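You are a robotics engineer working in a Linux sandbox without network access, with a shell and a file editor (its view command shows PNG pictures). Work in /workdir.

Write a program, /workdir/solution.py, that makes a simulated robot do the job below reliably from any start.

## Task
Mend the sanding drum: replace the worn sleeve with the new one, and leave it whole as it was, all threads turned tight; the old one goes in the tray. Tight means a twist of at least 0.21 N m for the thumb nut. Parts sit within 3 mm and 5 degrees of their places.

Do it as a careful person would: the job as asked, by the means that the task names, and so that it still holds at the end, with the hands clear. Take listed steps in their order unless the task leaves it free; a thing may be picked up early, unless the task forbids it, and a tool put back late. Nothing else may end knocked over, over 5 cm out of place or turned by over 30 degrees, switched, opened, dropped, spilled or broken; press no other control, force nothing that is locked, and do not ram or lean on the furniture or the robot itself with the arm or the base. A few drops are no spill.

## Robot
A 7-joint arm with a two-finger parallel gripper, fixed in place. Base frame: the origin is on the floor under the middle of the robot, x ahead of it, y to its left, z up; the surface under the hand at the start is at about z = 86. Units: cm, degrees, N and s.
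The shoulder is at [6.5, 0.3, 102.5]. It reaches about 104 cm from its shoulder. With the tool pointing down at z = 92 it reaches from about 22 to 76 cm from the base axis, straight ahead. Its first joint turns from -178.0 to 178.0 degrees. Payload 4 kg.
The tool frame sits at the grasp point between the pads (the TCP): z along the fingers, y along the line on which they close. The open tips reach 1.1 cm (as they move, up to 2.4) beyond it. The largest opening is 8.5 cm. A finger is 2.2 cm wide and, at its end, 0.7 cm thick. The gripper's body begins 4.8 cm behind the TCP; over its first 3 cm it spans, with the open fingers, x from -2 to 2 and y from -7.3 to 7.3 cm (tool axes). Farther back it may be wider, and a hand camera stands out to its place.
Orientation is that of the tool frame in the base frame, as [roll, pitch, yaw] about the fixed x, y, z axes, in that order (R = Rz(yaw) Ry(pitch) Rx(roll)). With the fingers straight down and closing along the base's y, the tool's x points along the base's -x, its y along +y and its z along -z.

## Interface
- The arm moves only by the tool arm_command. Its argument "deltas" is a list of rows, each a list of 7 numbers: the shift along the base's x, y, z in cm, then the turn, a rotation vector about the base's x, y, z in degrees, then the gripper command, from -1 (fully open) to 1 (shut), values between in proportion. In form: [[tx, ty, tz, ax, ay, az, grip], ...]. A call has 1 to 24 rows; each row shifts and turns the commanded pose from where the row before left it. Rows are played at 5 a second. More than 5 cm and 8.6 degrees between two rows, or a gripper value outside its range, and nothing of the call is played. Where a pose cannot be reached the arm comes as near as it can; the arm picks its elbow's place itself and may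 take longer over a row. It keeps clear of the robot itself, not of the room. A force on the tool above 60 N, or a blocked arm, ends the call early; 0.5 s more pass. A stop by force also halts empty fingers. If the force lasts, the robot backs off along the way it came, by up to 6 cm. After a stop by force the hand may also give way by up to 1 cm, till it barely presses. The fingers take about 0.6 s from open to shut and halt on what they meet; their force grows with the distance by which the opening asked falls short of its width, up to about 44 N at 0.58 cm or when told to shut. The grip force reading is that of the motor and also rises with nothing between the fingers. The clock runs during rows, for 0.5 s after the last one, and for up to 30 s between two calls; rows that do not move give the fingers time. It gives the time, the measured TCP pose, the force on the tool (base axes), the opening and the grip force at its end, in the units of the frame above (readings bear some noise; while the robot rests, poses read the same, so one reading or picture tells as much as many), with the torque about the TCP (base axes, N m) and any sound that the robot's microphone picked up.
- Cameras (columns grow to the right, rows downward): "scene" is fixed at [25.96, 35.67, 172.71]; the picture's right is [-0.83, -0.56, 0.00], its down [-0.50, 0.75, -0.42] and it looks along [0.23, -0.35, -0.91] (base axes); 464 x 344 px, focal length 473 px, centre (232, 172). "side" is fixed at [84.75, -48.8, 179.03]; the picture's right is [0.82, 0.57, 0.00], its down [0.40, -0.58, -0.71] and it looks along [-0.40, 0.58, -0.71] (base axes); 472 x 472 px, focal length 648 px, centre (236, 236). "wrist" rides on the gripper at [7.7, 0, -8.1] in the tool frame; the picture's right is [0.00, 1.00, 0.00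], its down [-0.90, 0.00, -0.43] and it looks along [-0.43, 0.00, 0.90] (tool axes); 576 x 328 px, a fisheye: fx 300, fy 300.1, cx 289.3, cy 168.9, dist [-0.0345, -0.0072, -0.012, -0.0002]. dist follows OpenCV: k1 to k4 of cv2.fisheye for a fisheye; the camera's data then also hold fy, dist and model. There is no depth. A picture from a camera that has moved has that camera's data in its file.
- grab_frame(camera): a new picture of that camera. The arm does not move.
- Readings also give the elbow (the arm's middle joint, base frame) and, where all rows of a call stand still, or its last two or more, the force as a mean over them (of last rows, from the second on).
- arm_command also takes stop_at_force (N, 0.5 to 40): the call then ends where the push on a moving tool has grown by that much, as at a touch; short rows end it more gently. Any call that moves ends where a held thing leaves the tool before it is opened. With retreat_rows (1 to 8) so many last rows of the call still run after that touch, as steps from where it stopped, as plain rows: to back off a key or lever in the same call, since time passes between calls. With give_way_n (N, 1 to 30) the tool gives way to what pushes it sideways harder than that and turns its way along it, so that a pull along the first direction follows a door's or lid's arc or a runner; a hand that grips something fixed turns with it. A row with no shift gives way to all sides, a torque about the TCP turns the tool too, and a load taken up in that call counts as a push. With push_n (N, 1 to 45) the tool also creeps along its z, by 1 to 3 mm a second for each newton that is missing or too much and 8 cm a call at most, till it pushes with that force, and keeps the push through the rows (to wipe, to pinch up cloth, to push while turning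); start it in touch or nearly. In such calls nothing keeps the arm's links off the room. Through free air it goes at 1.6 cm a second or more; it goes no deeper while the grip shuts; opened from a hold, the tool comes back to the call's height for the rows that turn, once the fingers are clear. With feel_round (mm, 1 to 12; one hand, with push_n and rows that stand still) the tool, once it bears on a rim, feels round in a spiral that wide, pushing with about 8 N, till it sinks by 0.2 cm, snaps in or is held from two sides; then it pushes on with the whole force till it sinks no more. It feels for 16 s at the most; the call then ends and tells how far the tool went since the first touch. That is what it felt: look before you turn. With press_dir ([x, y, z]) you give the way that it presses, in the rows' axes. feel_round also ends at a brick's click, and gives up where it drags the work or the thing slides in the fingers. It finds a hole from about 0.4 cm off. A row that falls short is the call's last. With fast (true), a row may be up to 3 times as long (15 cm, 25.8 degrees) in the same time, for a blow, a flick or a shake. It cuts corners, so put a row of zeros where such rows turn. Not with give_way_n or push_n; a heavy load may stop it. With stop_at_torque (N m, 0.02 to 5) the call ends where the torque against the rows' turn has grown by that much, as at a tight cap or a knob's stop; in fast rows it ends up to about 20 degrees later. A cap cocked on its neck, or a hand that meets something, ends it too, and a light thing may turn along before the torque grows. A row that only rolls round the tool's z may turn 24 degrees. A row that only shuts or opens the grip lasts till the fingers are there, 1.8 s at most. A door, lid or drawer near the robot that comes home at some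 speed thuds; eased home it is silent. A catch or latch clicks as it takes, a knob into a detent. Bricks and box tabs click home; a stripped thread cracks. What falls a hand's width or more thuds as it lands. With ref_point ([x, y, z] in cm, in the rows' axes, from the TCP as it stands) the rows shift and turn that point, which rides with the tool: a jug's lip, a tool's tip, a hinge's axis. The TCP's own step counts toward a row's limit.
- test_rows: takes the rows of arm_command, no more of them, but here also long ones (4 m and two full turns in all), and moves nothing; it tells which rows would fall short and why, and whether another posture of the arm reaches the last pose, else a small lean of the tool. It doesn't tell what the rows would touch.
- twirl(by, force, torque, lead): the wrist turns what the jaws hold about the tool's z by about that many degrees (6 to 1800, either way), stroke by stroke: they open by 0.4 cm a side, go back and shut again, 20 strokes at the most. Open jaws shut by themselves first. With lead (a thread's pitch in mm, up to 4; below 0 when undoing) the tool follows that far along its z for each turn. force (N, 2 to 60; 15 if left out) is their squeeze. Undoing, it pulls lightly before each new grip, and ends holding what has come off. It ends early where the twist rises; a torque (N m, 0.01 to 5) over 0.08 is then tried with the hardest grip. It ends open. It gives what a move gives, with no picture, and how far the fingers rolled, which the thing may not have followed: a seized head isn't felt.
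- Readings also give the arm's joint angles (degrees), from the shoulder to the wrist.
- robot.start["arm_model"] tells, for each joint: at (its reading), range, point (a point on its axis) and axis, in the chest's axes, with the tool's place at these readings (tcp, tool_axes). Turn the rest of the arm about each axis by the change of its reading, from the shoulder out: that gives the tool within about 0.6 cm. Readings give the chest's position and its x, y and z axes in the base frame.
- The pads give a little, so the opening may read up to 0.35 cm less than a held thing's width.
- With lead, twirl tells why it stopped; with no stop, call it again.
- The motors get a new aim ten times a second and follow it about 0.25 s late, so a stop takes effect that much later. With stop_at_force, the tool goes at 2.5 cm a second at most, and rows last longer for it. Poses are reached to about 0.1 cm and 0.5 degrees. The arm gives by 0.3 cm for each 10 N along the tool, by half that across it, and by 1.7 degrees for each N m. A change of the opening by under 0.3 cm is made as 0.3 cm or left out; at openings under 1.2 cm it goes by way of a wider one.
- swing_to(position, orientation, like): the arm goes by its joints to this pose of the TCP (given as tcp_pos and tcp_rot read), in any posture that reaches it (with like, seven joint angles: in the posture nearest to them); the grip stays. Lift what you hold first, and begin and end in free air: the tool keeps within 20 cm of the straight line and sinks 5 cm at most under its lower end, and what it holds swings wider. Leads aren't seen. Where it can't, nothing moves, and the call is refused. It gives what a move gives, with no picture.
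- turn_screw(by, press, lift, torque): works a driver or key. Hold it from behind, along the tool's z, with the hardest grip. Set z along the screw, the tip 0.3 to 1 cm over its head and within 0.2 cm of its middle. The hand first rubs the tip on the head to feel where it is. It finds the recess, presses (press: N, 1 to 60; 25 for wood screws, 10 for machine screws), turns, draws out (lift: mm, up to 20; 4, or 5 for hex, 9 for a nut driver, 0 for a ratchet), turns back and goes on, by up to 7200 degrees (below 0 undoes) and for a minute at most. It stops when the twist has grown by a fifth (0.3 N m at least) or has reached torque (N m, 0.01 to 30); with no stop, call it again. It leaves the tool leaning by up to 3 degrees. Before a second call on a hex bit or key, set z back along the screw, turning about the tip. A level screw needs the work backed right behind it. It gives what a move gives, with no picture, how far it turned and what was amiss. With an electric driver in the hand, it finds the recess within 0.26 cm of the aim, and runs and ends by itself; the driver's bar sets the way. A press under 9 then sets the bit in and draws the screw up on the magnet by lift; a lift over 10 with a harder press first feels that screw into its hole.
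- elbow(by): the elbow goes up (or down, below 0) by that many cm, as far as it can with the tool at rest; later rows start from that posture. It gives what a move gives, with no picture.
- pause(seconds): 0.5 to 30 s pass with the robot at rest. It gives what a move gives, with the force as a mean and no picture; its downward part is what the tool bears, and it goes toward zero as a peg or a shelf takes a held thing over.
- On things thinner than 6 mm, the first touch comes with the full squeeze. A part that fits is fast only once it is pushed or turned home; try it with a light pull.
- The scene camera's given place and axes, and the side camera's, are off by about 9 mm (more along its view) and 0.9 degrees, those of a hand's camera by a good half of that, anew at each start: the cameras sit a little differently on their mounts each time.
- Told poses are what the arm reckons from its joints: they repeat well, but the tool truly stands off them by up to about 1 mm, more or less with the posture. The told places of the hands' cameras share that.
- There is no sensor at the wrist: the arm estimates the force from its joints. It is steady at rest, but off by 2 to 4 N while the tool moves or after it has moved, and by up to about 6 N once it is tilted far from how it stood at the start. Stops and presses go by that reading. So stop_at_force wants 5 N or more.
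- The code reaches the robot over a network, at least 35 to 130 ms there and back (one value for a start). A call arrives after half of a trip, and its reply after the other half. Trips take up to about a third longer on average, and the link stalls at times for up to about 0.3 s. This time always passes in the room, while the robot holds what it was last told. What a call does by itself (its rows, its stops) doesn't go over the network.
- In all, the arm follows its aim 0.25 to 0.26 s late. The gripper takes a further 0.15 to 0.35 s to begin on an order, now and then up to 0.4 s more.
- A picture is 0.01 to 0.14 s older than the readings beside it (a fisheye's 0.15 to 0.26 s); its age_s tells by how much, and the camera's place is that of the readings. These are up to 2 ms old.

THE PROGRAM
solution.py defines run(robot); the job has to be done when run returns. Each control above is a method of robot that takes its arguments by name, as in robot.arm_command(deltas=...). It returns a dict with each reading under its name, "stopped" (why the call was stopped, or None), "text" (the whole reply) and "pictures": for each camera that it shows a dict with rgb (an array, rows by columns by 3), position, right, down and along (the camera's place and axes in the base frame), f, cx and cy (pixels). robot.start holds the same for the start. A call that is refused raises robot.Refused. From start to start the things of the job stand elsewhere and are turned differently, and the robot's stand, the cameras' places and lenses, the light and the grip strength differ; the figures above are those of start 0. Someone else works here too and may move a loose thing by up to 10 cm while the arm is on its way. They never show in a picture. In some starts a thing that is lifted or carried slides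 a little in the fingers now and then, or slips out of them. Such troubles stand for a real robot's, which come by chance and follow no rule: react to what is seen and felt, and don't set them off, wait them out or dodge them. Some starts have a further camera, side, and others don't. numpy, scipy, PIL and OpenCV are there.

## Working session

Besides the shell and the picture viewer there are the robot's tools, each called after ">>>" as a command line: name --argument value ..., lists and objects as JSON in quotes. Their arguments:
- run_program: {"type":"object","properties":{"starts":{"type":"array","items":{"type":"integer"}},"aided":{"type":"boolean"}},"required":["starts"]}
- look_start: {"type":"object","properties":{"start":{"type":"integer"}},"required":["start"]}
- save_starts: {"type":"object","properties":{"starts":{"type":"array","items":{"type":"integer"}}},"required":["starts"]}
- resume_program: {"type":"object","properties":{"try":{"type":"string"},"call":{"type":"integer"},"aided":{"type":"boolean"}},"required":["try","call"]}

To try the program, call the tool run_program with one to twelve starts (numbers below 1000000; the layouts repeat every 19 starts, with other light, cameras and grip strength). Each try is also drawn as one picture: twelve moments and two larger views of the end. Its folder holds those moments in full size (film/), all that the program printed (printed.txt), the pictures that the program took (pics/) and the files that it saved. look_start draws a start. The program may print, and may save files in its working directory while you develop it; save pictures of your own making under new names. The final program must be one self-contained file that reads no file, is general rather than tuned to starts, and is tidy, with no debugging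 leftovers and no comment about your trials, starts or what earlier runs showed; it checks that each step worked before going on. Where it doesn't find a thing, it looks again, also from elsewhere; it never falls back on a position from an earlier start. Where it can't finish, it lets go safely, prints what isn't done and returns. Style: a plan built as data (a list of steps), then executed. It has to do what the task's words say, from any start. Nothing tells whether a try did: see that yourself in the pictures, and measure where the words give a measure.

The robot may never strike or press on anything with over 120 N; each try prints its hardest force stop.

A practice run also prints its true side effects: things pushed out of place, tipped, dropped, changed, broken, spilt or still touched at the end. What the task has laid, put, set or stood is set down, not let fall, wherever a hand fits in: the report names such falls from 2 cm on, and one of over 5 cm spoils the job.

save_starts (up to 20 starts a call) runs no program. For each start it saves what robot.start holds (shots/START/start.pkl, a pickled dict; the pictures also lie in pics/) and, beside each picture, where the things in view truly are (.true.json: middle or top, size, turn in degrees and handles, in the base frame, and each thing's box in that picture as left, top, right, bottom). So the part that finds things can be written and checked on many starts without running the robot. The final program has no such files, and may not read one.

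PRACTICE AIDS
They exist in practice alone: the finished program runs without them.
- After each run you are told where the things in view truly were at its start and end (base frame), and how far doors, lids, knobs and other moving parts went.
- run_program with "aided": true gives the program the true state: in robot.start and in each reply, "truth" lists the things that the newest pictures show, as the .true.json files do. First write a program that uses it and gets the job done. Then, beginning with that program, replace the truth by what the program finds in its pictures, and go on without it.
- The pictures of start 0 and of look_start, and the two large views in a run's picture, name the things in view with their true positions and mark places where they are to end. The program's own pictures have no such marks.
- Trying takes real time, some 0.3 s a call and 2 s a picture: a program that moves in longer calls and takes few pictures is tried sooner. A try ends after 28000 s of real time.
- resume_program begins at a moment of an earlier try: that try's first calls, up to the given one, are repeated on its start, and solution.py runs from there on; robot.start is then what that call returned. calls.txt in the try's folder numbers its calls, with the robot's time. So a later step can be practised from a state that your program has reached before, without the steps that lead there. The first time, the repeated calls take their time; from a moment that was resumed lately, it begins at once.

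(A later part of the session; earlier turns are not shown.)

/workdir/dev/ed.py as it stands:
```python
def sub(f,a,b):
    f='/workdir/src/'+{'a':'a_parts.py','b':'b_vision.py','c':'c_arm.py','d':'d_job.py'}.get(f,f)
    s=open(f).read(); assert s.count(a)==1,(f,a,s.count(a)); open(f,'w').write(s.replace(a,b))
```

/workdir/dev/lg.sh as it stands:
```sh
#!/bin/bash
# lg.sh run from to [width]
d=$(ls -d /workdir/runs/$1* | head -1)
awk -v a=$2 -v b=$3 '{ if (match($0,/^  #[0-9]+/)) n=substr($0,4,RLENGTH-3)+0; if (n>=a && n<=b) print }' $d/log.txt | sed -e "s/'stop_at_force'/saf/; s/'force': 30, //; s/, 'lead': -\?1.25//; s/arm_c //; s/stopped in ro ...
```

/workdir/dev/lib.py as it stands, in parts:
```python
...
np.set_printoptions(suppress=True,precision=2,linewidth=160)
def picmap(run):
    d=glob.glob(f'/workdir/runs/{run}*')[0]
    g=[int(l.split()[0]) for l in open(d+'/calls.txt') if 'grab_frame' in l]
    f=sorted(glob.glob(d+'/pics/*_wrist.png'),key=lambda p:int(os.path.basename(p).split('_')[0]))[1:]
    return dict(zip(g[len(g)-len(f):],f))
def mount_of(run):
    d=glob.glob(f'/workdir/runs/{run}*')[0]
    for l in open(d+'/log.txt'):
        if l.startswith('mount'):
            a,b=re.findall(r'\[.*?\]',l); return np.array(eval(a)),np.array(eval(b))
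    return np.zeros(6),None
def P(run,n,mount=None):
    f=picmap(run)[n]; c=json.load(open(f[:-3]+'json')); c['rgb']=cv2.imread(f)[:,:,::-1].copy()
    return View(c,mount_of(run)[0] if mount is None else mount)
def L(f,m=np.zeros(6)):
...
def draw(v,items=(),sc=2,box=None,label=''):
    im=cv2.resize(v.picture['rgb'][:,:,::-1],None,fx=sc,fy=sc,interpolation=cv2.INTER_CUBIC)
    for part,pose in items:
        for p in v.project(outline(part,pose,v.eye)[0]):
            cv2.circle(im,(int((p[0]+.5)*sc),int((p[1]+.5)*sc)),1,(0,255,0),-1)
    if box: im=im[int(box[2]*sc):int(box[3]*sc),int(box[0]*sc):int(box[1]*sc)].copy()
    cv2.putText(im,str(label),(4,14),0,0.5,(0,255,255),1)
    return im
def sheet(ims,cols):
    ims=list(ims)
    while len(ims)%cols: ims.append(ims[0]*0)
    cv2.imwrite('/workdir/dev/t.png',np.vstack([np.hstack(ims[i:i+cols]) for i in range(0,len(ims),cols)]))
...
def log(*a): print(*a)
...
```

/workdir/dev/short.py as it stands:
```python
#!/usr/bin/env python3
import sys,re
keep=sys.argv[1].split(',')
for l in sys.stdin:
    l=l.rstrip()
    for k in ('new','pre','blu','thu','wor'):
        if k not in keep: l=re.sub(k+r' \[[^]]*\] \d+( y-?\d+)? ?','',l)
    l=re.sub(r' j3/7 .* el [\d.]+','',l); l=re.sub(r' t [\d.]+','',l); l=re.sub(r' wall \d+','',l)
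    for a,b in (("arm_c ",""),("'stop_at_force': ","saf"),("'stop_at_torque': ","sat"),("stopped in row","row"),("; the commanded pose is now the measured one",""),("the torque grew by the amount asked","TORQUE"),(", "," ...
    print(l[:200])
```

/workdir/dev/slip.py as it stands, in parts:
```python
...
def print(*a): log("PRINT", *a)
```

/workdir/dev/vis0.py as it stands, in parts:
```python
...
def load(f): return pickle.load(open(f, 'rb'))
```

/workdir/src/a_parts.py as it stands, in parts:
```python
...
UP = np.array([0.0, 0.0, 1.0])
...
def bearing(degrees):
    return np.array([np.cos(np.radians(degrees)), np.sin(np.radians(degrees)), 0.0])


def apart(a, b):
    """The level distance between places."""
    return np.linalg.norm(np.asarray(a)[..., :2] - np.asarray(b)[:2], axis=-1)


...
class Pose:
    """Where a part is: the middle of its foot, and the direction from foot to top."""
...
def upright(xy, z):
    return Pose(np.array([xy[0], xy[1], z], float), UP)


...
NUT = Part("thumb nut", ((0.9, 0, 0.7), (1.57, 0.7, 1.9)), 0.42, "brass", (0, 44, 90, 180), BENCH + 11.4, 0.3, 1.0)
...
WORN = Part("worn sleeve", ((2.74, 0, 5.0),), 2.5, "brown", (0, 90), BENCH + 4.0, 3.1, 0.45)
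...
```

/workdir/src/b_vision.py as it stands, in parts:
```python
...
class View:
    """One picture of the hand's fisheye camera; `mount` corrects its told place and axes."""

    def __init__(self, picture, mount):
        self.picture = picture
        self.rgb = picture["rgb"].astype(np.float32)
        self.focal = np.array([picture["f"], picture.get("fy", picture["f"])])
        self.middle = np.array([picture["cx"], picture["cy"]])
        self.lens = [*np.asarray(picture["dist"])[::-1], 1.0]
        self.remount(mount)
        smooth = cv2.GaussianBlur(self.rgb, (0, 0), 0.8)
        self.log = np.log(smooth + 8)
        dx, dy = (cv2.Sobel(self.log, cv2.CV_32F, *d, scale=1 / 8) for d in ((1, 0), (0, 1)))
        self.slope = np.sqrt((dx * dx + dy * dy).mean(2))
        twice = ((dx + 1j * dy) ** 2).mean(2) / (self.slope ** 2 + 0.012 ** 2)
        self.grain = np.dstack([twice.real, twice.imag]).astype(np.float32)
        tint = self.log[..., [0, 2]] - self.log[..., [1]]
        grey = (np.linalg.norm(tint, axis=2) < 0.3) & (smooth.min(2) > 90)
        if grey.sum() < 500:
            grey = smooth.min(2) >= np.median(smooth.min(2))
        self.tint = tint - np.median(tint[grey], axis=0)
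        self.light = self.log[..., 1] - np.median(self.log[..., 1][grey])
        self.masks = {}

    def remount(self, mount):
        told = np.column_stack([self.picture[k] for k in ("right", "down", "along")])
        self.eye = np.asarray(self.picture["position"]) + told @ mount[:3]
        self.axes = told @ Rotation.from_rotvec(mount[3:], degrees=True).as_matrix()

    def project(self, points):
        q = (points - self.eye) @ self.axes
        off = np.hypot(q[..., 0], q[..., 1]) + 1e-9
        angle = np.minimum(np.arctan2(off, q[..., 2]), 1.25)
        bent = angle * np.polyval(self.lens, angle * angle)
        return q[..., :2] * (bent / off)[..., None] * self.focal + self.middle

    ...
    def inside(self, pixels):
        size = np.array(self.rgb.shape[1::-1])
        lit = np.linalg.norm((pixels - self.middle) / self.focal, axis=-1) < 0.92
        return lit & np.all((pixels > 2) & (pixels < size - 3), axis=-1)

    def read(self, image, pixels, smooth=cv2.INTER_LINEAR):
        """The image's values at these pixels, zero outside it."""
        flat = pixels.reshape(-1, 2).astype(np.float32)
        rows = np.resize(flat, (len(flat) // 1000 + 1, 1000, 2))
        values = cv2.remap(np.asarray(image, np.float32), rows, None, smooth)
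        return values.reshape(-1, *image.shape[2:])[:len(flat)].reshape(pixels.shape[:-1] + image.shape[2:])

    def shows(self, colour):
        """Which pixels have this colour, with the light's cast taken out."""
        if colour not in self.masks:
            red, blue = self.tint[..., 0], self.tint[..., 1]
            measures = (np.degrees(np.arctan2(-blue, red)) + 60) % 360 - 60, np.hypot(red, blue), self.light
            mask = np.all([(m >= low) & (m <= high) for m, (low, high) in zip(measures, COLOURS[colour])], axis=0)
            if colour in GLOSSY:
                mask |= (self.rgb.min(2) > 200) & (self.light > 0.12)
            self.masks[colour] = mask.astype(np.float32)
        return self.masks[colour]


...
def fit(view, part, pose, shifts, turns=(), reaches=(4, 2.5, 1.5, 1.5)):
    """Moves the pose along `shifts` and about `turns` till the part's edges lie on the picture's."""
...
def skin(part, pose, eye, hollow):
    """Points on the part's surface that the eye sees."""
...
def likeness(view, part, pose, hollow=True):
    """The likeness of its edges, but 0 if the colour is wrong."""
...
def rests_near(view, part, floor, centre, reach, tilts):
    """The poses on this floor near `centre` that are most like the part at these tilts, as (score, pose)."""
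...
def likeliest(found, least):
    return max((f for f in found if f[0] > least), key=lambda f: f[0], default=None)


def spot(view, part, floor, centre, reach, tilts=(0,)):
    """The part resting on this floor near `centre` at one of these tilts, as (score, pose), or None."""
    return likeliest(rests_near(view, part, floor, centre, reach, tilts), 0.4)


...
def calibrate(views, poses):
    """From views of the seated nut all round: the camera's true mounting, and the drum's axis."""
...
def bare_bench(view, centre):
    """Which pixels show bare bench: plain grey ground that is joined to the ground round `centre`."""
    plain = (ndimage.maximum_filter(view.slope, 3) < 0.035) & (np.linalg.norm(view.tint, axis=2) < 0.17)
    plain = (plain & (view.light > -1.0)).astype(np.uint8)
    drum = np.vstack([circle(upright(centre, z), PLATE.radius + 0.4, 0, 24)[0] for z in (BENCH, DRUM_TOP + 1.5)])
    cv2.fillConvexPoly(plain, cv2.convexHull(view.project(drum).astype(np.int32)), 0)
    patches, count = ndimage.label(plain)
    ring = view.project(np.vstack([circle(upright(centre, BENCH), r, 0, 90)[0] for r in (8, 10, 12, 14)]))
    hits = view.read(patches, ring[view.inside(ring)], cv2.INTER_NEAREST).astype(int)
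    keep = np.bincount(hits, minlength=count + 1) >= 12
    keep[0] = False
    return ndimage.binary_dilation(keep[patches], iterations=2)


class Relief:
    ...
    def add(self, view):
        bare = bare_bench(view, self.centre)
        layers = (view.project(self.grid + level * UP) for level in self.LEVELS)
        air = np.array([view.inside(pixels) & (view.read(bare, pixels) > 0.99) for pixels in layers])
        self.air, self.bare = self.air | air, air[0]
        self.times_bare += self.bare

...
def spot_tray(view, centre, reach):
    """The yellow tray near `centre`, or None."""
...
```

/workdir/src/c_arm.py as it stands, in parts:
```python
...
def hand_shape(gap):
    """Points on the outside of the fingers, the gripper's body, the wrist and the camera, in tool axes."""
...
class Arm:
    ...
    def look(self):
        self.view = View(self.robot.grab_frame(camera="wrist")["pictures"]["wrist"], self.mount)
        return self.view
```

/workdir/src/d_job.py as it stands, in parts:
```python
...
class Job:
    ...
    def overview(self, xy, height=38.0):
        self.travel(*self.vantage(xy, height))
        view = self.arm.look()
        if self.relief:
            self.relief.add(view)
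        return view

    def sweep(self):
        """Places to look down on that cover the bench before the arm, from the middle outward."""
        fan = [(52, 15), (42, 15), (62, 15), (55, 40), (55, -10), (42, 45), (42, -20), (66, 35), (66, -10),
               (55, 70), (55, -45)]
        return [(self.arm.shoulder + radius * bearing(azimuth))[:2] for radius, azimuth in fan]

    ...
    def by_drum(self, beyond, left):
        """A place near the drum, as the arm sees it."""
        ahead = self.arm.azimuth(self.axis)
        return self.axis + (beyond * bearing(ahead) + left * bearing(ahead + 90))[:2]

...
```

View /workdir/dev/t.png

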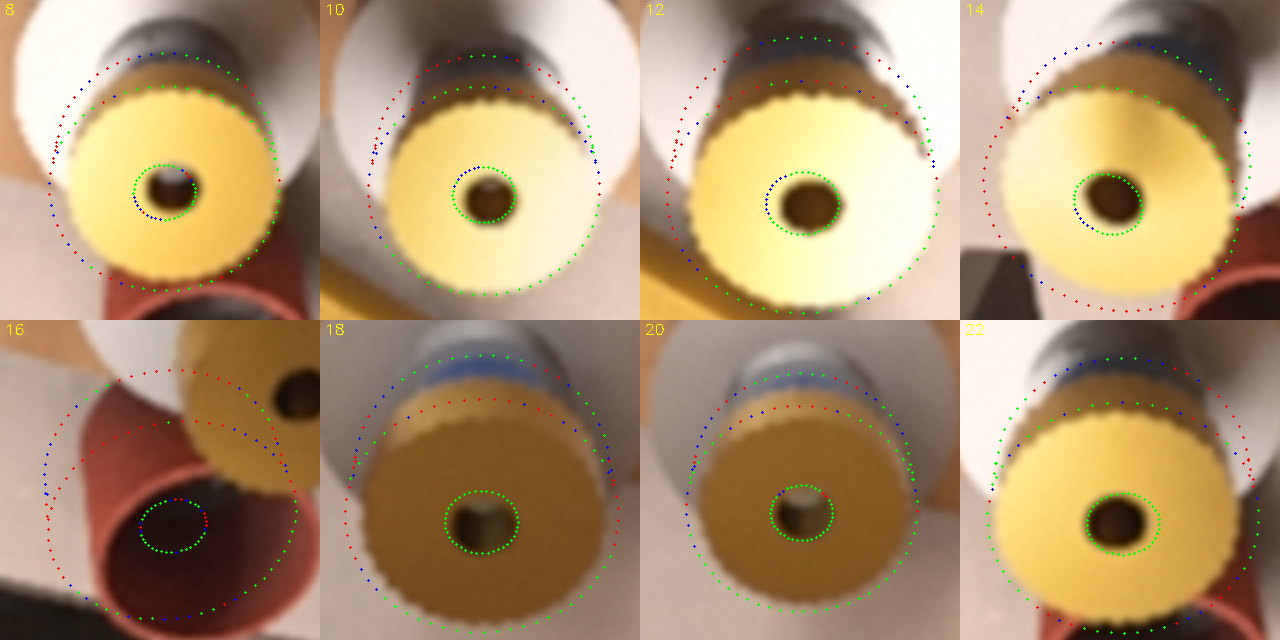

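```bash
cd /workdir/dev; python3 - <<'E'
from ed import sub
sub('b','''def propped_near(''','''def spot_roughly(view, part, floor, centre, reach):
    """Like `spot`, for a camera that may be nearer or farther than it is told; the pose is the apparent one."""
    starts = [found for off in np.arange(-2.4, 2.5, 0.6) for found in rests_near(view, part, floor + off, centre, reach, (0,))]
    poses = [fit(view, part, pose, np.eye(3)) for _, pose in sorted(starts, key=lambda f: -f[0])[:3]]
    return likeliest([(likeness(view, part, pose), pose) for pose in poses], 0.4)


def propped_near(''')
sub('d','''                seen = spot(above, NUT, NUT.seat, seen[1].foot, 4)
''','''                seen = spot_roughly(above, NUT, NUT.seat, seen[1].foot, 3)
''')
sub('d','''        guess = seen[1].foot
''','''        guess = upright(seen[1].foot, NUT.seat).foot
''')
sub('d','''            seen = spot(view, NUT, NUT.seat, guess, 2.5)
''','''            seen = spot_roughly(view, NUT, NUT.seat, guess, 3)
''')
E
cat > t21.py <<'E'
from lib import *
import time
seen=set()
for d in sorted(glob.glob('/workdir/runs/01[5-8]_start*'))[::-1]:
    run=os.path.basename(d); k=run.split('_')[1]
    if k in seen or not os.path.exists(d+'/log.txt'): continue
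    seen.add(k); run+='/'[:0]
    try:
        pm=picmap(run+'/'[:0]) if False else None
    except: pass
    def PM(d):
        g=[int(l.split()[0]) for l in open(d+'/calls.txt') if 'grab_frame' in l]
        f=sorted(glob.glob(d+'/pics/*_wrist.png'),key=lambda p:int(os.path.basename(p).split('_')[0]))[1:]
        return dict(zip(g[len(g)-len(f):],f))
    pm=PM(d)
    def V(n):
        f=pm[n]; c=json.load(open(f[:-3]+'json')); c['rgb']=cv2.imread(f)[:,:,::-1].copy(); return View(c,np.zeros(6))
    l=[x for x in open(d+'/log.txt') if x.startswith('  #4 pic')]
    if not l or 'thu' not in l[0]: continue
    true=np.array(eval(re.search(r'thu (\[.*?\])',l[0])[1]))
    t=time.time()
    far=spot(V(4),NUT,NUT.seat,true,26); ab=spot_roughly(V(6),NUT,NUT.seat,far[1].foot,3)
    views=[V(n) for n in range(8,23,2)]
    r=[spot_roughly(v,NUT,NUT.seat,ab[1].foot,3) for v in views]
    m,ax,mis=calibrate([v for v,s in zip(views,r) if s],[s[1] for s in r if s])
    print(run,'far %.2f ab %.2f'%(far[0],ab[0]),(ab[1].foot-true)[:2],'min %.2f'%min(s[0] if s else 0 for s in r),'mount',m,'ax',ax-true[:2],'%.3f'%mis,'%.0fs'%(time.time()-t),flush=True)
E
timeout 550 python3 t21.py
```

```text
018_start31 far 0.65 ab 0.92 [-0.15 -0.16] min 0.75 mount [-0.32 -0.15  0.15 -0.18  0.42  0.35] ax [-0.07 -0.05] 0.013 21s
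018_start30 far 0.95 ab 0.93 [ 0.1  -0.14] min 0.82 mount [-0.32 -0.07  0.65  0.08  0.06  0.16] ax [0.06 0.14] 0.012 18s
018_start29 far 0.80 ab 0.92 [-0.51  0.25] min 0.76 mount [-0.05 -0.33 -1.12  0.24  0.91 -0.22] ax [0.01 0.08] 0.013 19s
018_start28 far 0.43 ab 0.93 [-0.1  -0.19] min 0.72 mount [-0.12 -0.13  0.17 -0.28 -0.07 -0.11] ax [-0.   -0.06] 0.014 18s
018_start27 far 0.70 ab 0.92 [0.59 0.37] min 0.75 mount [ 0.22  0.72 -0.53 -0.06 -0.01  0.51] ax [-0.02  0.01] 0.015 22s
018_start26 far 0.82 ab 0.92 [ 0.34 -0.2 ] min 0.75 mount [ 0.02 -0.02 -0.05 -0.62 -0.16  0.15] ax [ 0.07 -0.18] 0.013 20s
018_start25 far 0.79 ab 0.93 [0.68 0.71] min 0.70 mount [ 0.59  0.44  0.05 -0.46  0.72  0.52] ax [ 0.02 -0.09] 0.011 19s
018_start24 far 0.81 ab 0.93 [ 0.47 -0.26] min 0.74 mount [-0.65 -0.01 -0.45 -0.7   0.87 -0.09] ax [0.14 0.06] 0.017 19s
018_start22 far 0.58 ab 0.92 [ 0.12 -0.02] min 0.76 mount [-0.25  0.22 -1.42  0.01  0.76 -0.25] ax [-0.02 -0.1 ] 0.015 18s
018_start21 far 0.81 ab 0.94 [ 0.3  -0.66] min 0.74 mount [-0.79  0.22 -0.28  0.07  0.67 -0.18] ax [ 0.05 -0.07] 0.015 18s
018_start20 far 0.83 ab 0.93 [0.51 0.64] min 0.75 mount [ 0.39  0.19 -0.25 -1.16 -0.09  0.4 ] ax [-0.01  0.07] 0.014 19s
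018_start19 far 0.83 ab 0.92 [ 0.4 -0.3] min 0.79 mount [-0.41  0.1   0.32 -0.42 -0.08  0.1 ] ax [0.02 0.04] 0.012 18s
017_start8 far 0.74 ab 0.92 [0.18 0.16] min 0.78 mount [ 0.14  0.12 -0.5   0.23  0.05 -0.  ] ax [ 0.14 -0.02] 0.013 17s
017_start5 far 0.83 ab 0.93 [ 0.22 -0.2 ] min 0.77 mount [-0.39  0.27 -0.46  0.04  0.52  0.83] ax [-0.03 -0.07] 0.014 16s
017_start3 far 0.60 ab 0.92 [-0.44  0.23] min 0.80 mount [ 0.25 -0.36 -0.9  -0.13  0.36 -0.05] ax [-0.01 -0.09] 0.014 17s
017_start2 far 0.82 ab 0.92 [-0.29  0.06] min 0.77 mount [-0.12 -0.41 -0.34 -0.15  0.47  0.03] ax [0.05 0.05] 0.015 16s
017_start17 far 0.81 ab 0.94 [-0.24 -0.18] min 0.73 mount [-0.48 -0.18 -0.02  0.41  0.64 -0.21] ax [0.01 0.07] 0.015 14s
017_start16 far 0.57 ab 0.93 [-0.37 -0.55] min 0.75 mount [-0.4  -0.33 -0.45  0.39  0.27  0.16] ax [ 0.01 -0.12] 0.015 15s
017_start15 far 0.87 ab 0.90 [0.18 0.39] min 0.75 mount [ 0.06  0.31  0.44  0.08  0.22 -0.19] ax [-0.01  0.1 ] 0.016 16s
017_start13 far 0.77 ab 0.94 [ 0.1  -0.07] min 0.78 mount [-0.21 -0.11 -0.14 -0.42  0.29  0.16] ax [-0.04  0.01] 0.014 15s
017_start1 far 0.84 ab 0.92 [0.25 0.69] min 0.74 mount [ 0.59  0.21 -0.42 -0.35  0.16 -0.94] ax [ 0.08 -0.02] 0.018 14s
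015_start9 far 0.59 ab 0.93 [ 0.51 -0.32] min 0.76 mount [-0.33  0.02  0.35 -1.1   0.17 -0.01] ax [ 0.07 -0.12] 0.015 15s
015_start7 far 0.82 ab 0.93 [-0.24  0.07] min 0.76 mount [ 0.14 -0.15  0.1   0.25  0.03 -0.2 ] ax [-0.05 -0.02] 0.013 16s
015_start6 far 0.86 ab 0.94 [ 0.63 -0.5 ] min 0.74 mount [-0.3   0.57  0.08  0.06 -0.23  0.55] ax [ 0.03 -0.07] 0.015 16s
015_start14 far 0.78 ab 0.92 [ 0.04 -0.01] min 0.76 mount [-0.13  0.02 -0.43 -0.07  0.5   0.16] ax [-0.   -0.07] 0.013 16s
015_start12 far 0.59 ab 0.94 [0.14 0.  ] min 0.80 mount [-0.26  0.13 -0.31  0.17  0.31  0.38] ax [0.03 0.06] 0.013 15s
015_start11 far 0.93 ab 0.92 [-0.08  0.28] min 0.83 mount [ 0.26 -0.04 -0.21 -0.13  0.31  0.16] ax [ 0.01 -0.01] 0.013 13s
015_start10 far 0.77 ab 0.89 [0.22 0.1 ] min 0.76 mount [-0.06 -0.08 -0.93 -0.92  0.31 -0.18] ax [-0.06 -0.  ] 0.013 13s
```

```bash
cd /workdir/dev; python3 - <<'E'
from ed import sub
sub('d','if seen and seen[0] > 0.55:','if seen and seen[0] > 0.65:')
E
cd ..; dev/lg.sh 018_start20 232 268 400 | dev/short.py pre | cut -c1-200; grep -n "on drum" runs/018_start20/log.txt
```

```text
 #232 {saf: 7} [52.32,13.01,95.04] [-9.9,0.0,15.8] F [-4.4,0.6,10.9] Tz -0.07 gap 5.47 16.4
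threaded new sleeve 89.98
 #233 [52.32,13.01,95.04] [-9.9,0.0,15.8] F [-0.9,0.6,0.5] Tz -0.1 gap 7.08 0.1
 #234 [52.29,13.0,105.1] [-9.9,-0.1,15.8] F [-0.7,0.2,0.5] Tz -0.12 gap 7.08 0.0
 #235 [52.38,13.12,105.12] [-9.9,0.0,15.8] F [-0.4,0.1,-1.5] Tz -0.03 gap 7.08 0.0
 #236 pic pre [58.3,0.7,86.6] 0 
on drum new sleeve 0.84 0.11
> put_on pressure plate
> locate pressure plate
 #237 [52.38,13.12,105.13] [-9.9,0.0,15.8] F [-0.4,0.2,-1.3] Tz -0.03 gap 4.4 0.1
 #238 [58.08,0.89,105.09] [-9.8,-7.8,-29.0] F [0.2,0.1,0.1] Tz -0.06 gap 4.4 0.1
 #239 {saf: 12} [58.03,0.94,95.04] [-9.8,-7.8,-29.0] F [-1.2,0.5,1.0] Tz 0.09 gap 4.4 0.0
 #240 pic pre [58.3,0.7,86.6] 0 
sight pressure plate 1.5 0.71 (array([58.33, 0.81,86.65]),0,0)
> pick_up pressure plate 
grip [58.12 0.93 89.13] -29.09 8 0.0
 #241 [58.03,0.94,95.05] [-9.8,-7.8,-29.0] F [-1.3,0.5,1.0] Tz 0.1 gap 4.4 0.1
 #242 {saf: 8} [58.04,0.93,88.97] [-9.8,-7.8,-29.0] F [0.5,-1.4,0.4] Tz 0.15 gap 4.4 0.0
 #243 pic pre [58.3,0.7,86.6] 0 
 #244 [58.04,0.93,88.98] [-9.8,-7.8,-29.0] F [0.4,-1.2,0.3] Tz 0.15 gap 2.75 32.0
 #245 pic pre [58.3,0.7,86.7] 0 
 #246 [58.08,0.95,90.3] [-9.8,-7.8,-29.0] F [-0.2,0.4,-1.9] Tz -0.04 gap 2.75 31.6
 #247 pic pre [58.4,0.8,88.0] 0 
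hold pressure plate steady 0.55 [-0.01 -0.  -0. ] free 0.56 [-0.01 -0.  -0.05] 1.1 foot [58.38 0.79 87.32]
> thread_on pressure plate 
 #248 [58.09,0.89,105.04] [-9.8,-7.8,-29.0] F [-0.2,0.3,0.5] Tz -0.11 gap 2.75 31.5
 #249 [52.34,13.11,105.08] [-9.9,-7.9,16.1] F [0.0,-0.6,-0.3] Tz 0.14 gap 2.75 31.8
 #250 pic pre [52.7,13.2,102.8] 0 
hold pressure plate steady 0.51 [ 0.01 -0.05 0. ] free 0.51 [ 0.02 -0.06 -0.02] 0.0 foot [ 52.66 13.26 102.1 ]
 #251 [51.98,12.93,102.0] [-9.9,-7.9,16.1] F [0.8,0.5,-0.2] Tz 0.17 gap 2.75 31.8
 #252 [52.06,12.99,101.96] [-9.9,-7.9,16.1] F [-0.1,-0.7,0.1] Tz 0.12 gap 2.75 31.7
 #253 [52.03,12.91,101.9] [-9.9,-7.9,16.1] F [0.4,-0.5,-1.5] Tz 0.13 gap 2.75 31.9
 #254 pic pre [52.3,13.0,99.6] 0 
hold pressure plate steady 0.54 [-0.01 -0.01 -0. ] free 0.53 [ 0.03 -0.01 -0.08] 0.12 foot [52.34 13.07 98.92]
 #255 {saf: 7} [52.03,12.89,97.94] [-9.9,-7.9,16.1] F [-0.6,-0.3,1.1] Tz 0.14 gap 2.75 31.8 row 19: FORCE
 #256 {saf: 7} [52.03,12.89,97.94] [-9.9,-7.9,16.1] F [-0.2,0.0,1.1] Tz 0.13 gap 2.75 31.6 row 4: FORCE
threaded pressure plate 94.96
 #257 [52.03,12.89,97.94] [-9.9,-7.9,16.1] F [-0.1,0.0,0.6] Tz 0.14 gap 4.35 0.0
 #258 [52.05,12.91,105.26] [-9.9,-7.9,16.1] F [0.9,-0.5,0.5] Tz 0.02 gap 4.35 0.0
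 #259 [52.31,13.09,105.22] [9.9,0.0,15.6] F [-1.1,-0.8,0.1] Tz 0.1 gap 4.35 0.0
 #260 pic pre [52.3,13.0,95.6] 0 
on drum pressure plate 0.75 0.3
PRINT put back the pressure plate: the pressure plate is not seated
> put_on pressure plate
> locate pressure plate
 #261 [52.3,13.09,105.23] [0,-0.1,15.6] F [-1.0,-0.9,0.2] Tz 0.1 gap 4.35 0.1
 #262 [52.3,13.09,105.23] [0,-0.1,15.6] F [-1.0,-0.7,0.0] Tz 0.1 gap 4.35 0.1
 #263 pic pre [52.3,13.0,95.6] 0 
on drum pressure plate 0.76 0.29
> pull_off pressure plate 
 #264 [52.28,13.03,101.29] [0,0.0,15.6] F [-0.8,-0.7,1.5] Tz 0.15 gap 4.35 0.0
 #265 [52.36,13.13,101.29] [0,0.0,15.6] F [1.0,-1.4,0.9] Tz 0.12 gap 4.35 0.2
 #266 [52.46,13.03,101.22] [0,0.0,15.6] F [0.4,0.1,0.0] Tz 0.11 gap 4.35 0.1
 #267 [52.4,13.1,101.32] [0,0.0,15.6] F [0.8,0.5,1.5] Tz -0.03 gap 4.35 0.1
 #268 {saf: 8} [52.36,13.1,98.32] [9.9,-0.1,15.6] F [-0.7,-1.9,1.2] Tz 0.14 gap 4.35 0.1
42:on drum thumb nut 0.82 -0.02
118:on drum blue collar 0.83 0.14
157:on drum pressure plate 0.76 0.09
195:on drum worn sleeve 0.91 -0.31
305:on drum new sleeve 0.84 0.11
340:on drum pressure plate 0.75 0.3
347:on drum pressure plate 0.76 0.29
376:on drum pressure plate 0.79 0.24
383:on drum pressure plate 0.78 0.25
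408:on drum pressure plate 0.78 0.27
415:on drum pressure plate 0.81 0.27
454:on drum pressure plate 0.77 0.26
461:on drum pressure plate 0.78 0.26
499:on drum pressure plate 0.77 0.22
506:on drum pressure plate 0.78 0.21
534:on drum pressure plate 0.74 0.24
```

```bash
cd /workdir; python3 - <<'E'
import glob,re,numpy as np,collections
np.set_printoptions(suppress=True,precision=2,linewidth=170)
seat={'thu':98.3,'blu':96.8,'pre':95.6,'wor':92.5,'new':92.5}
D=collections.defaultdict(list); S=collections.defaultdict(list); TH=collections.defaultdict(list)
for f in glob.glob('runs/01[5-8]_*/log.txt'):
    last={}
    for l in open(f):
        if re.match(r'  #\d+ pic',l):
            last={k:eval(c) for k,c in re.findall(r'(\w+) (\[.*?\])',l)}
        m=re.match(r'on drum (\w\w\w).* (\S+) (\S+)$',l)
        if m:
            k=m[1]; t=last.get(k)
            if t and t[2]>92: D[k].append((float(m[3])-(t[2]-seat[k]),t[2]-seat[k])); S[k].append(float(m[2]))
            elif not t: D[k+'?'].append((float(m[3]),0)); S[k+'?'].append(float(m[2]))
        m=re.match(r'threaded (\w\w\w).* (\S+)$',l)
        if m: TH[m[1]].append(float(m[2]))
for k,v in D.items():
    v=np.array(v); print(k,len(v),'err',np.percentile(v[:,0],[0,5,25,50,75,95,100]),'score',np.percentile(S[k],[0,5,50]))
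for k,v in TH.items(): print(k,np.percentile(v,[0,5,25,50,75,95,100]))
E
```

```text
thu 68 err [-0.07 -0.06 -0.02  0.    0.03  0.07  0.16] score [0.66 0.71 0.8 ]
blu 56 err [-0.23 -0.15 -0.07 -0.01  0.04  0.09  0.14] score [0.74 0.77 0.82]
pre 67 err [-0.16 -0.08 -0.02  0.07  0.16  0.27  0.3 ] score [0.52 0.54 0.76]
wor 29 err [-0.47 -0.43 -0.38 -0.31 -0.09  0.04  0.1 ] score [0.76 0.78 0.85]
new 21 err [-0.49 -0.45 -0.29  0.04  0.07  0.11  0.12] score [0.82 0.82 0.84]
new [89.88 89.92 89.95 89.97 89.99 90.04 92.68]
pre [94.96 94.97 94.99 95.01 95.05 97.63 98.64]
blu [96.26 96.27 96.28 96.29 96.3  96.31 96.32]
thu [98.07 98.08 98.11 98.13 98.15 98.17 98.2 ]
```

```bash
cd /workdir/dev; python3 - <<'E'
from ed import sub
sub('d','(0.5 if part.bore > 1 else 0.2)','(0.3 if part is NUT else 0.5)')
sub('d','''        """Ends with a view of the tray from above."""
        for xy in [self.tray.middle, *self.sweep()]:
            tray = spot_tray(self.overview(xy), xy, 24)
            if tray and apart(tray.middle, xy) > 4:
                tray = spot_tray(self.overview(tray.middle), tray.middle, 12)
''','''        """Ends with a view of the tray from above, or from short of it where a held part would hide it."""
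        short = self.by_drum(-12 if self.held else 0, 0) - self.axis
        for xy in [self.tray.middle, *self.sweep()]:
            tray = spot_tray(self.overview(xy + short), xy, 24)
            if tray and apart(tray.middle, xy) > 4:
                tray = spot_tray(self.overview(tray.middle + short), tray.middle, 12)
''')
E
cd ..; cat > dev/sg.sh <<'E'
#!/bin/bash
# sights/grips between calls: sg.sh run from to key
dev/lg.sh $1 $2 $3 400 | awk -v k=$4 '/ pic /{ t=""; if (match($0,k" \\[[^]]*\\] [0-9]+( y-?[0-9]+)?")) t=substr($0,RSTART+4,RLENGTH-4); p=$1" "t } /^sight/{ if ($0 !~ / 0 None/) print p" | "$0; else nn++ } /^(grip|spot|PRINT|DROP|in tray)/{print}' | sed 's/array(//; s/  */ /g; s/sight [a-z]* [a-z]* //; s/\[ /[/g' | cut -c1-${5:-130}
E
chmod +x dev/sg.sh; dev/sg.sh 018_start19 189 365 wor; echo; dev/sg.sh 018_start21 178 520 wor
```

```text
DROP worn sleeve [-6.57 15.23 18.4 ]
PRINT put the worn sleeve in the tray: the arm did not arrive (the held thing left the tool)
#193 [45.0, 21.3, 88.9] 0 | 22 0.82 ([45.04, 21.43, 88.9 ]), 0, 0)
#196 [45.0, 21.3, 88.9] 0 | 1.5 0.9 ([45.02, 21.37, 88.9 ]), 0, 0)
grip [45.02 21.37 91.53] 28.69 0 0.0
spot [56.92 30.04 86. ] -29.48 -0.0 -0.0
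#212 [56.7, 30.1, 88.5] 0 | 1.5 0.88 ([56.8 , 30.07, 88.5 ]), 0, 0)
grip [56.8 30.07 91.13] -29.4 0 0.0
DROP worn sleeve [-0.43 18.01 27.46]
PRINT put the worn sleeve in the tray: the arm did not arrive (the held thing left the tool)
#238 [63.2, 36.2, 88.8] 90 y-135 | 22 0.49 ([48.89, 7.3 , 88.87]), 84, 0)
#246 [63.2, 36.2, 88.8] 90 y-135 | 22 0.49 ([49.23, -5.45, 88.52]), 35, 75)
#252 [63.2, 36.2, 88.8] 90 y-135 | 22 0.46 ([56.85, -1.22, 87.51]), 6, -45)
#260 [63.2, 36.2, 88.8] 90 y-135 | 22 0.43 ([54.81, -6.4 , 88.32]), 32, 99)
#268 [63.2, 36.2, 88.8] 90 y-135 | 22 0.48 ([41.59, -24.78, 89.46]), 33, 51)
#272 [63.2, 36.2, 88.8] 90 y-135 | 22 0.44 ([23.72, -26.25, 88.67]), 31, 70)
#274 [63.2, 36.2, 88.8] 90 y-135 | 22 0.53 ([64.36, 34.84, 89.21]), 93, 44)
in tray None
#292 [63.2, 36.2, 88.8] 90 y-135 | 22 0.43 ([57.23, 8.72, 88.74]), 90, 106)
#298 [63.2, 36.2, 88.8] 90 y-135 | 22 0.51 ([48.9 , 7.43, 89.04]), 84, 0)
#306 [63.2, 36.2, 88.8] 90 y-135 | 22 0.46 ([49.23, -5.33, 88.96]), 32, 101)
#312 [63.2, 36.2, 88.8] 90 y-135 | 22 0.46 ([56.85, -0.83, 88.5 ]), 0, 0)
#318 [63.2, 36.2, 88.8] 90 y-135 | 22 0.45 ([35.54, -11.48, 88.43]), 32, 112)
#320 [63.2, 36.2, 88.8] 90 y-135 | 22 0.45 ([54.84, -6.5 , 88.07]), 31, 99)
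#330 [63.2, 36.2, 88.8] 90 y-135 | 22 0.47 ([37.22, 4.69, 88.32]), 33, 139)
#338 [63.2, 36.2, 88.8] 90 y-135 | 22 0.49 ([64.42, 34.9 , 89.48]), 93, 45)
PRINT put the worn sleeve in the tray: the fingers did not close on the worn sleeve

DROP worn sleeve [1.02 4.4 19.42]
PRINT put the worn sleeve in the tray: the arm did not arrive (the held thing left the tool)
#181 [59.6, 10.6, 88.8] 90 y-140 | 22 0.43 ([47.39, 18.34, 90.52]), 59, 106)
#199 [59.6, 10.6, 88.8] 90 y-140 | 22 0.45 ([49.08, -21.11, 90.63]), 33, -92)
#201 [59.6, 10.6, 88.8] 90 y-140 | 22 0.43 ([46. , -9.43, 88.74]), 90, 74)
#209 [59.6, 10.6, 88.8] 90 y-140 | 22 0.52 ([48.37, 5.43, 90.1 ]), 29, -33)
#221 [59.6, 10.6, 88.8] 90 y-140 | 22 0.5 ([58.93, 3.31, 90.07]), 29, -33)
#227 [59.6, 10.6, 88.8] 90 y-140 | 22 0.47 ([42.32, 34.51, 89.68]), 54, 0)
in tray None
#242 [59.6, 10.6, 88.8] 90 y-140 | 22 0.42 ([51.34, 10.28, 90.45]), 59, 95)
#252 [59.6, 10.6, 88.8] 90 y-140 | 22 0.45 ([67.04, 2.22, 89.14]), 90, 2)
#260 [59.6, 10.6, 88.8] 90 y-140 | 22 0.52 ([48.68, 5.54, 90.3 ]), 28, -31)
#272 [59.6, 10.6, 88.8] 90 y-140 | 22 0.54 ([59.34, 3.53, 90.1 ]), 29, -33)
#281 [59.6, 10.6, 88.8] 90 y-140 | 22 0.44 ([21.72, -41.74, 88.74]), 90, 105)
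PRINT put the worn sleeve in the tray: the worn sleeve is not to be seen within reach
#295 [59.6, 10.6, 88.8] 90 y-140 | 22 0.45 ([51.08, 10.3 , 90.23]), 59, 94)
#309 [59.6, 10.6, 88.8] 90 y-140 | 22 0.54 ([48.39, 5.4 , 90.05]), 29, -33)
#321 [59.6, 10.6, 88.8] 90 y-140 | 22 0.45 ([58.92, 3.62, 90.34]), 58, 89)
#327 [59.6, 10.6, 88.8] 90 y-140 | 22 0.47 ([42.79, 33.75, 88.98]), 53, 0)
#330 [59.6, 10.6, 88.8] 90 y-140 | 22 0.45 ([20.22, -41.61, 88.74]), 90, 17)
in tray None
#340 [59.6, 10.6, 88.8] 90 y-140 | 22 0.48 ([51.1 , -11.57, 90.26]), 53, -84)
#356 [59.6, 10.6, 88.8] 90 y-140 | 22 0.43 ([36.69, 16.17, 90.29]), 21, 29)
#377 [59.6, 10.6, 88.8] 90 y-140 | 22 0.43 ([66.98, 2.26, 89.14]), 90, 7)
#385 [59.6, 10.6, 88.8] 90 y-140 | 22 0.48 ([48.39, 5.42, 90.06]), 27, -29)
#397 [59.6, 10.6, 88.8] 90 y-140 | 22 0.55 ([59.05, 3.47, 89.58]), 29, -33)
PRINT put the worn sleeve in the tray: the arm did not arrive (out of reach)
#411 [59.6, 10.6, 88.8] 90 y-140 | 22 0.43 ([43.47, 21.99, 89.72]), 83, 90)
#427 [59.6, 10.6, 88.8] 90 y-140 | 22 0.57 ([46.4 , 7.91, 89.94]), 29, -30)
#435 [59.6, 10.6, 88.8] 90 y-140 | 22 0.42 ([33.08, 18.43, 89.58]), 83, 88)
#449 [59.6, 10.6, 88.8] 90 y-140 | 22 0.43 ([59.09, 3.92, 90.15]), 59, 88)
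in tray None
#461 [59.6, 10.6, 88.8] 90 y-140 | 22 0.42 ([44.22, 15.06, 90.84]), 54, -46)
#471 [59.6, 10.6, 88.8] 90 y-140 | 22 0.55 ([47.66, 5.78, 90.25]), 29, -33)
#496 [59.6, 10.6, 88.8] 90 y-140 | 22 0.46 ([41.85, 34.92, 90.22]), 53, 0)
#499 [59.6, 10.6, 88.8] 90 y-140 | 22 0.44 ([21.11, -41.12, 89.81]), 59, 11)
PRINT put the worn sleeve in the tray: the fingers did not close on the worn sleeve
```

```bash
cd /workdir/dev; cat t10.py; python3 t10.py 4 018_start19:238:wor 018_start19:274:wor 018_start19:338:wor 018_start21:181:wor 018_start21:209:wor 018_start21:221:wor 018_start21:272:wor 018_start21:397:wor
```

```text
from lib import *
ims=[]
for a in sys.argv[2:]:
    run,n,k=a.split(':'); n=int(n)
    v=P(run,n); c,t=truths(run)[n][k]; p=v.project(c); x,y=np.clip(p,[50,50],[526,278]).astype(int)
    part=KEY[k]
    m=cv2.resize((v.shows(part.colour)*255).astype(np.uint8)[y-50:y+50,x-50:x+50],(200,200),interpolation=cv2.INTER_NEAREST)
    ims.append(np.hstack([cv2.resize(draw(v,sc=1,label=f'{run[-2:]} {n} {t}'),(351,200)),draw(v,sc=2,box=(x-50,x+50,y-50,y+50)),np.dstack([m]*3)]))
    if t in (0,180) or t<3 or t>177:
        pose=part.resting(c,c[2]-part.height/2,0 if t<90 else 180); pose=fit(v,part,pose,np.eye(3)[:2])
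        s=skin(part,pose,v.eye,True)
        print(a,'edge',round(edge_likeness(v,part,pose),2),'colour',round(v.read(v.shows(part.colour),v.project(s)).mean(),2),'tint',v.read(v.tint,v.project(s)).mean(0),v.read(v.rgb,v.project(s)).mean(0))
sheet(ims,int(sys.argv[1]))
```

View /workdir/dev/t.png

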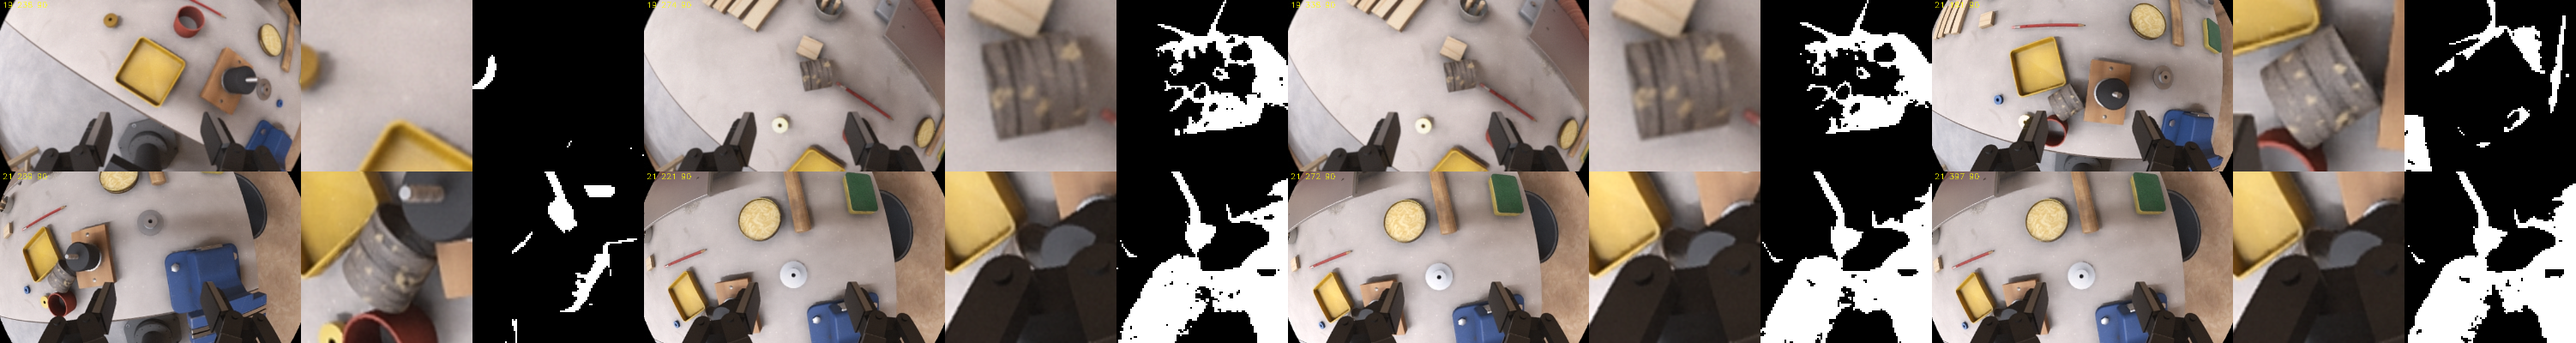

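```bash
cd /workdir/dev; python3 - <<'E'
from ed import sub
sub('b','''    """One picture of the hand's fisheye camera; `mount` corrects its told place and axes."""

    def __init__(self, picture, mount):
''','''    """One picture of the hand's fisheye camera.

    `mount` corrects the camera's told place and axes; `fingers` are points on each finger, which hide the bench.
    """

    def __init__(self, picture, mount, fingers):
''')
sub('b','''        self.remount(mount)
        smooth =''','''        self.remount(mount)
        self.open = np.ones(self.rgb.shape[:2], np.uint8)
        for finger in fingers:
            cv2.fillConvexPoly(self.open, cv2.convexHull(self.project(finger).astype(np.int32)), 0)
        smooth =''')
sub('b','self.masks[colour] = mask.astype(np.float32)','self.masks[colour] = (mask & self.open).astype(np.float32)')
sub('b','plain = (plain & (view.light > -1.0)).astype(np.uint8)','plain = plain & (view.light > -1.0) & view.open')
sub('c','''        self.view = View(self.robot.grab_frame(camera="wrist")["pictures"]["wrist"], self.mount)
''','''        shape = hand_shape(self.gap)
        fingers = [self.place + self.turn.apply(shape[(shape[:, 2] > -6) & (side * shape[:, 1] > 0)]) for side in (-1, 1)]
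        self.view = View(self.robot.grab_frame(camera="wrist")["pictures"]["wrist"], self.mount, fingers)
''')
s=open('lib.py').read()
s=s.replace('''def picmap(run):
    d=glob.glob(f'/workdir/runs/{run}*')[0]''','''import functools
def rundir(run):
    d=f'/workdir/runs/{run}'
    return d if os.path.isdir(d) else glob.glob(d+'*')[0]
@functools.lru_cache(None)
def readings(run):
    out={}; last=None
    for l in open(rundir(run)+'/log.txt'):
        m=re.match(r'  #(\\d+) .* t [\\d.]+ (\\[.*?\\]) (\\[.*?\\]) F .* gap (\\S+) (\\S+)',l)
        if m: last=(np.array(eval(m[2])),Rotation.from_euler('xyz',eval(m[3]),degrees=True),float(m[4]),float(m[5]))
        m=re.match(r'  #(\\d+) pic',l)
        if m: out[int(m[1])]=last
    return out
@functools.lru_cache(None)
def picmap(run):
    d=glob.glob(f'/workdir/runs/{run}*')[0]''')
s=s.replace("glob.glob(f'/workdir/runs/{run}*')[0]","rundir(run)")
s=s.replace('''    return View(c,mount_of(run)[0] if mount is None else mount)''','''    place,turn,gap,_=readings(run)[n]; shape=hand_shape(gap)
    fingers=[place+turn.apply(shape[(shape[:,2]>-6)&(side*shape[:,1]>0)]) for side in (-1,1)]
    return View(c,mount_of(run)[0] if mount is None else mount,fingers)''')
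s+='''
@functools.lru_cache(None)
def truths3(run):
    out={}
    for l in open(rundir(run)+'/log.txt'):
        m=re.match(r'  #(\\d+) pic (.*)',l)
        if m: out[int(m[1])]={k:(np.array(eval(c)),int(t),float(y or 0)) for k,c,t,y in re.findall(r'(\\w+) (\\[.*?\\]) (\\d+)(?: y(-?\\d+))?',m[2])}
    return out
'''
open('lib.py','w').write(s)
E
sed -i 's#d=$(ls -d /workdir/runs/$1\* | head -1)#d=/workdir/runs/$1; [ -d $d ] || d=$(ls -d /workdir/runs/$1* | head -1)#' lg.sh
python3 - <<'E'
from lib import *
ims=[]
for run,n in (('018_start21',221),('018_start21',16),('018_start20',254),('018_start20',240),('018_start19',196),('018_start22',16)):
    v=P(run,n,np.zeros(6) if n<20 else None); im=draw(v,sc=1,label=f'{run} {n}')
    cs,_=cv2.findContours(1-v.open,cv2.RETR_EXTERNAL,cv2.CHAIN_APPROX_NONE); cv2.drawContours(im,cs,-1,(0,255,0),1)
    ims.append(im[120:,70:506])
sheet(ims,3)
E
```

```text
(no output)
```

View /workdir/dev/t.png

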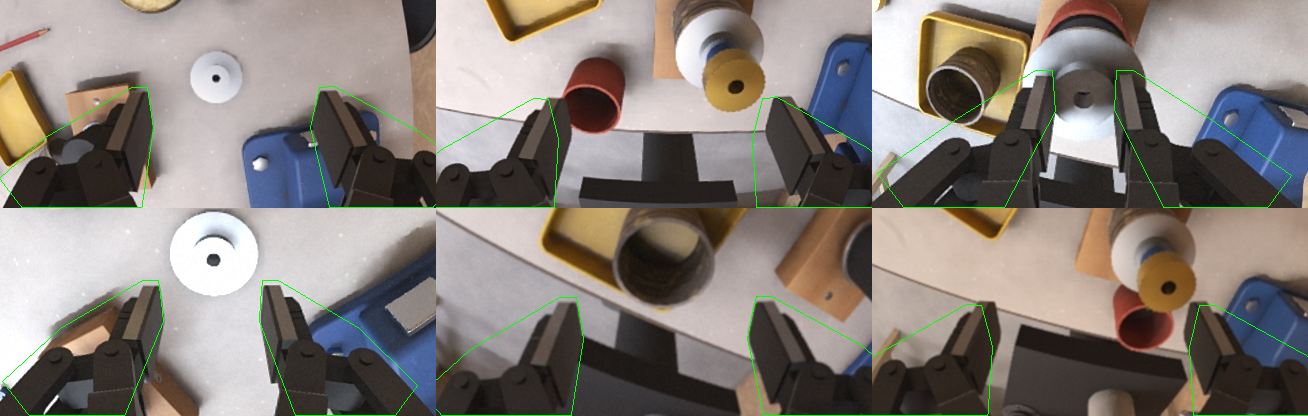

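```bash
cd /workdir/dev; python3 - <<'E'
from ed import sub
sub('b','''    surface = skin(part, pose, view.eye, hollow)
    if len(surface) < 10 or view.read(coloured, view.project(surface)).mean() < 0.55:
        return 0.0
''','''    surface = view.project(skin(part, pose, view.eye, hollow))
    in_sight = view.read(view.open, surface).sum()
    if in_sight < max(10, len(surface) / 2) or view.read(coloured, surface).sum() < 0.55 * in_sight:
        return 0.0
''')
E
cat > t22.py <<'E'
from lib import *
data=[]
for d in sorted(glob.glob('/workdir/runs/01[0-8]_start*')):
    run=os.path.basename(d)
    if not os.path.exists(d+'/log.txt'): continue
    try: T=truths3(run); pm=picmap(run); R=readings(run)
    except Exception as e: continue
    m,ax=mount_of(run)
    if ax is None: continue
    got={}
    for n,t in T.items():
        if 'wor' not in t or n not in pm or R.get(n) is None or R[n][3]>5: continue
        c,tilt,yaw=t['wor']
        if c[2]>92 or c[2]<87 or apart(c,ax)<2 or apart(c,R[n][0])>17: continue
        key=(tuple(np.round(c/2)),tilt>20)
        if got.get(key,0)>=(5 if tilt>20 else 1): continue
        v=P(run,n); pose=Pose(c,UP)
        axis=np.cos(np.radians(tilt))*UP+np.sin(np.radians(tilt))*bearing(yaw); pose=Pose(c-2.5*axis,axis)
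        px=v.project(skin(WORN,pose,v.eye,True))
        if (v.inside(px)*v.read(v.open,px)).mean()<0.9: continue
        got[key]=got.get(key,0)+1; data.append((run,n,c,tilt,yaw))
pickle.dump(data,open('worn.pkl','wb'))
print(len(data),collections.Counter((r,t) for r,n,c,t,y in data if 20<t<160)) if (collections:=__import__('collections')) else 0
ims=[]
for run,n,c,tilt,yaw in [d for d in data if 20<d[3]<160][:48]:
    v=P(run,n); axis=np.cos(np.radians(tilt))*UP+np.sin(np.radians(tilt))*bearing(yaw); pose=Pose(c-2.5*axis,axis)
    x,y=v.project(c); r=300*4.8/np.linalg.norm(v.eye-c)
    im=cv2.getRectSubPix(draw(v,[(WORN,pose)] if len(ims)%2 else [],sc=2),(int(4*r),int(4*r)),(2*x,2*y)); im=cv2.resize(im,(130,130),interpolation=cv2.INTER_AREA)
    cv2.putText(im,f'{run[1:3]}_{run[9:]} {n} {tilt}',(2,10),0,0.35,(0,255,255),1); ims.append(im)
sheet(ims,10)
E
python3 t22.py
```

```text
66 Counter({('017_start2', 148): 5, ('018_start19', 90): 5, ('018_start21', 90): 5, ('018_start28', 68): 5, ('018_start31', 49): 5})
```

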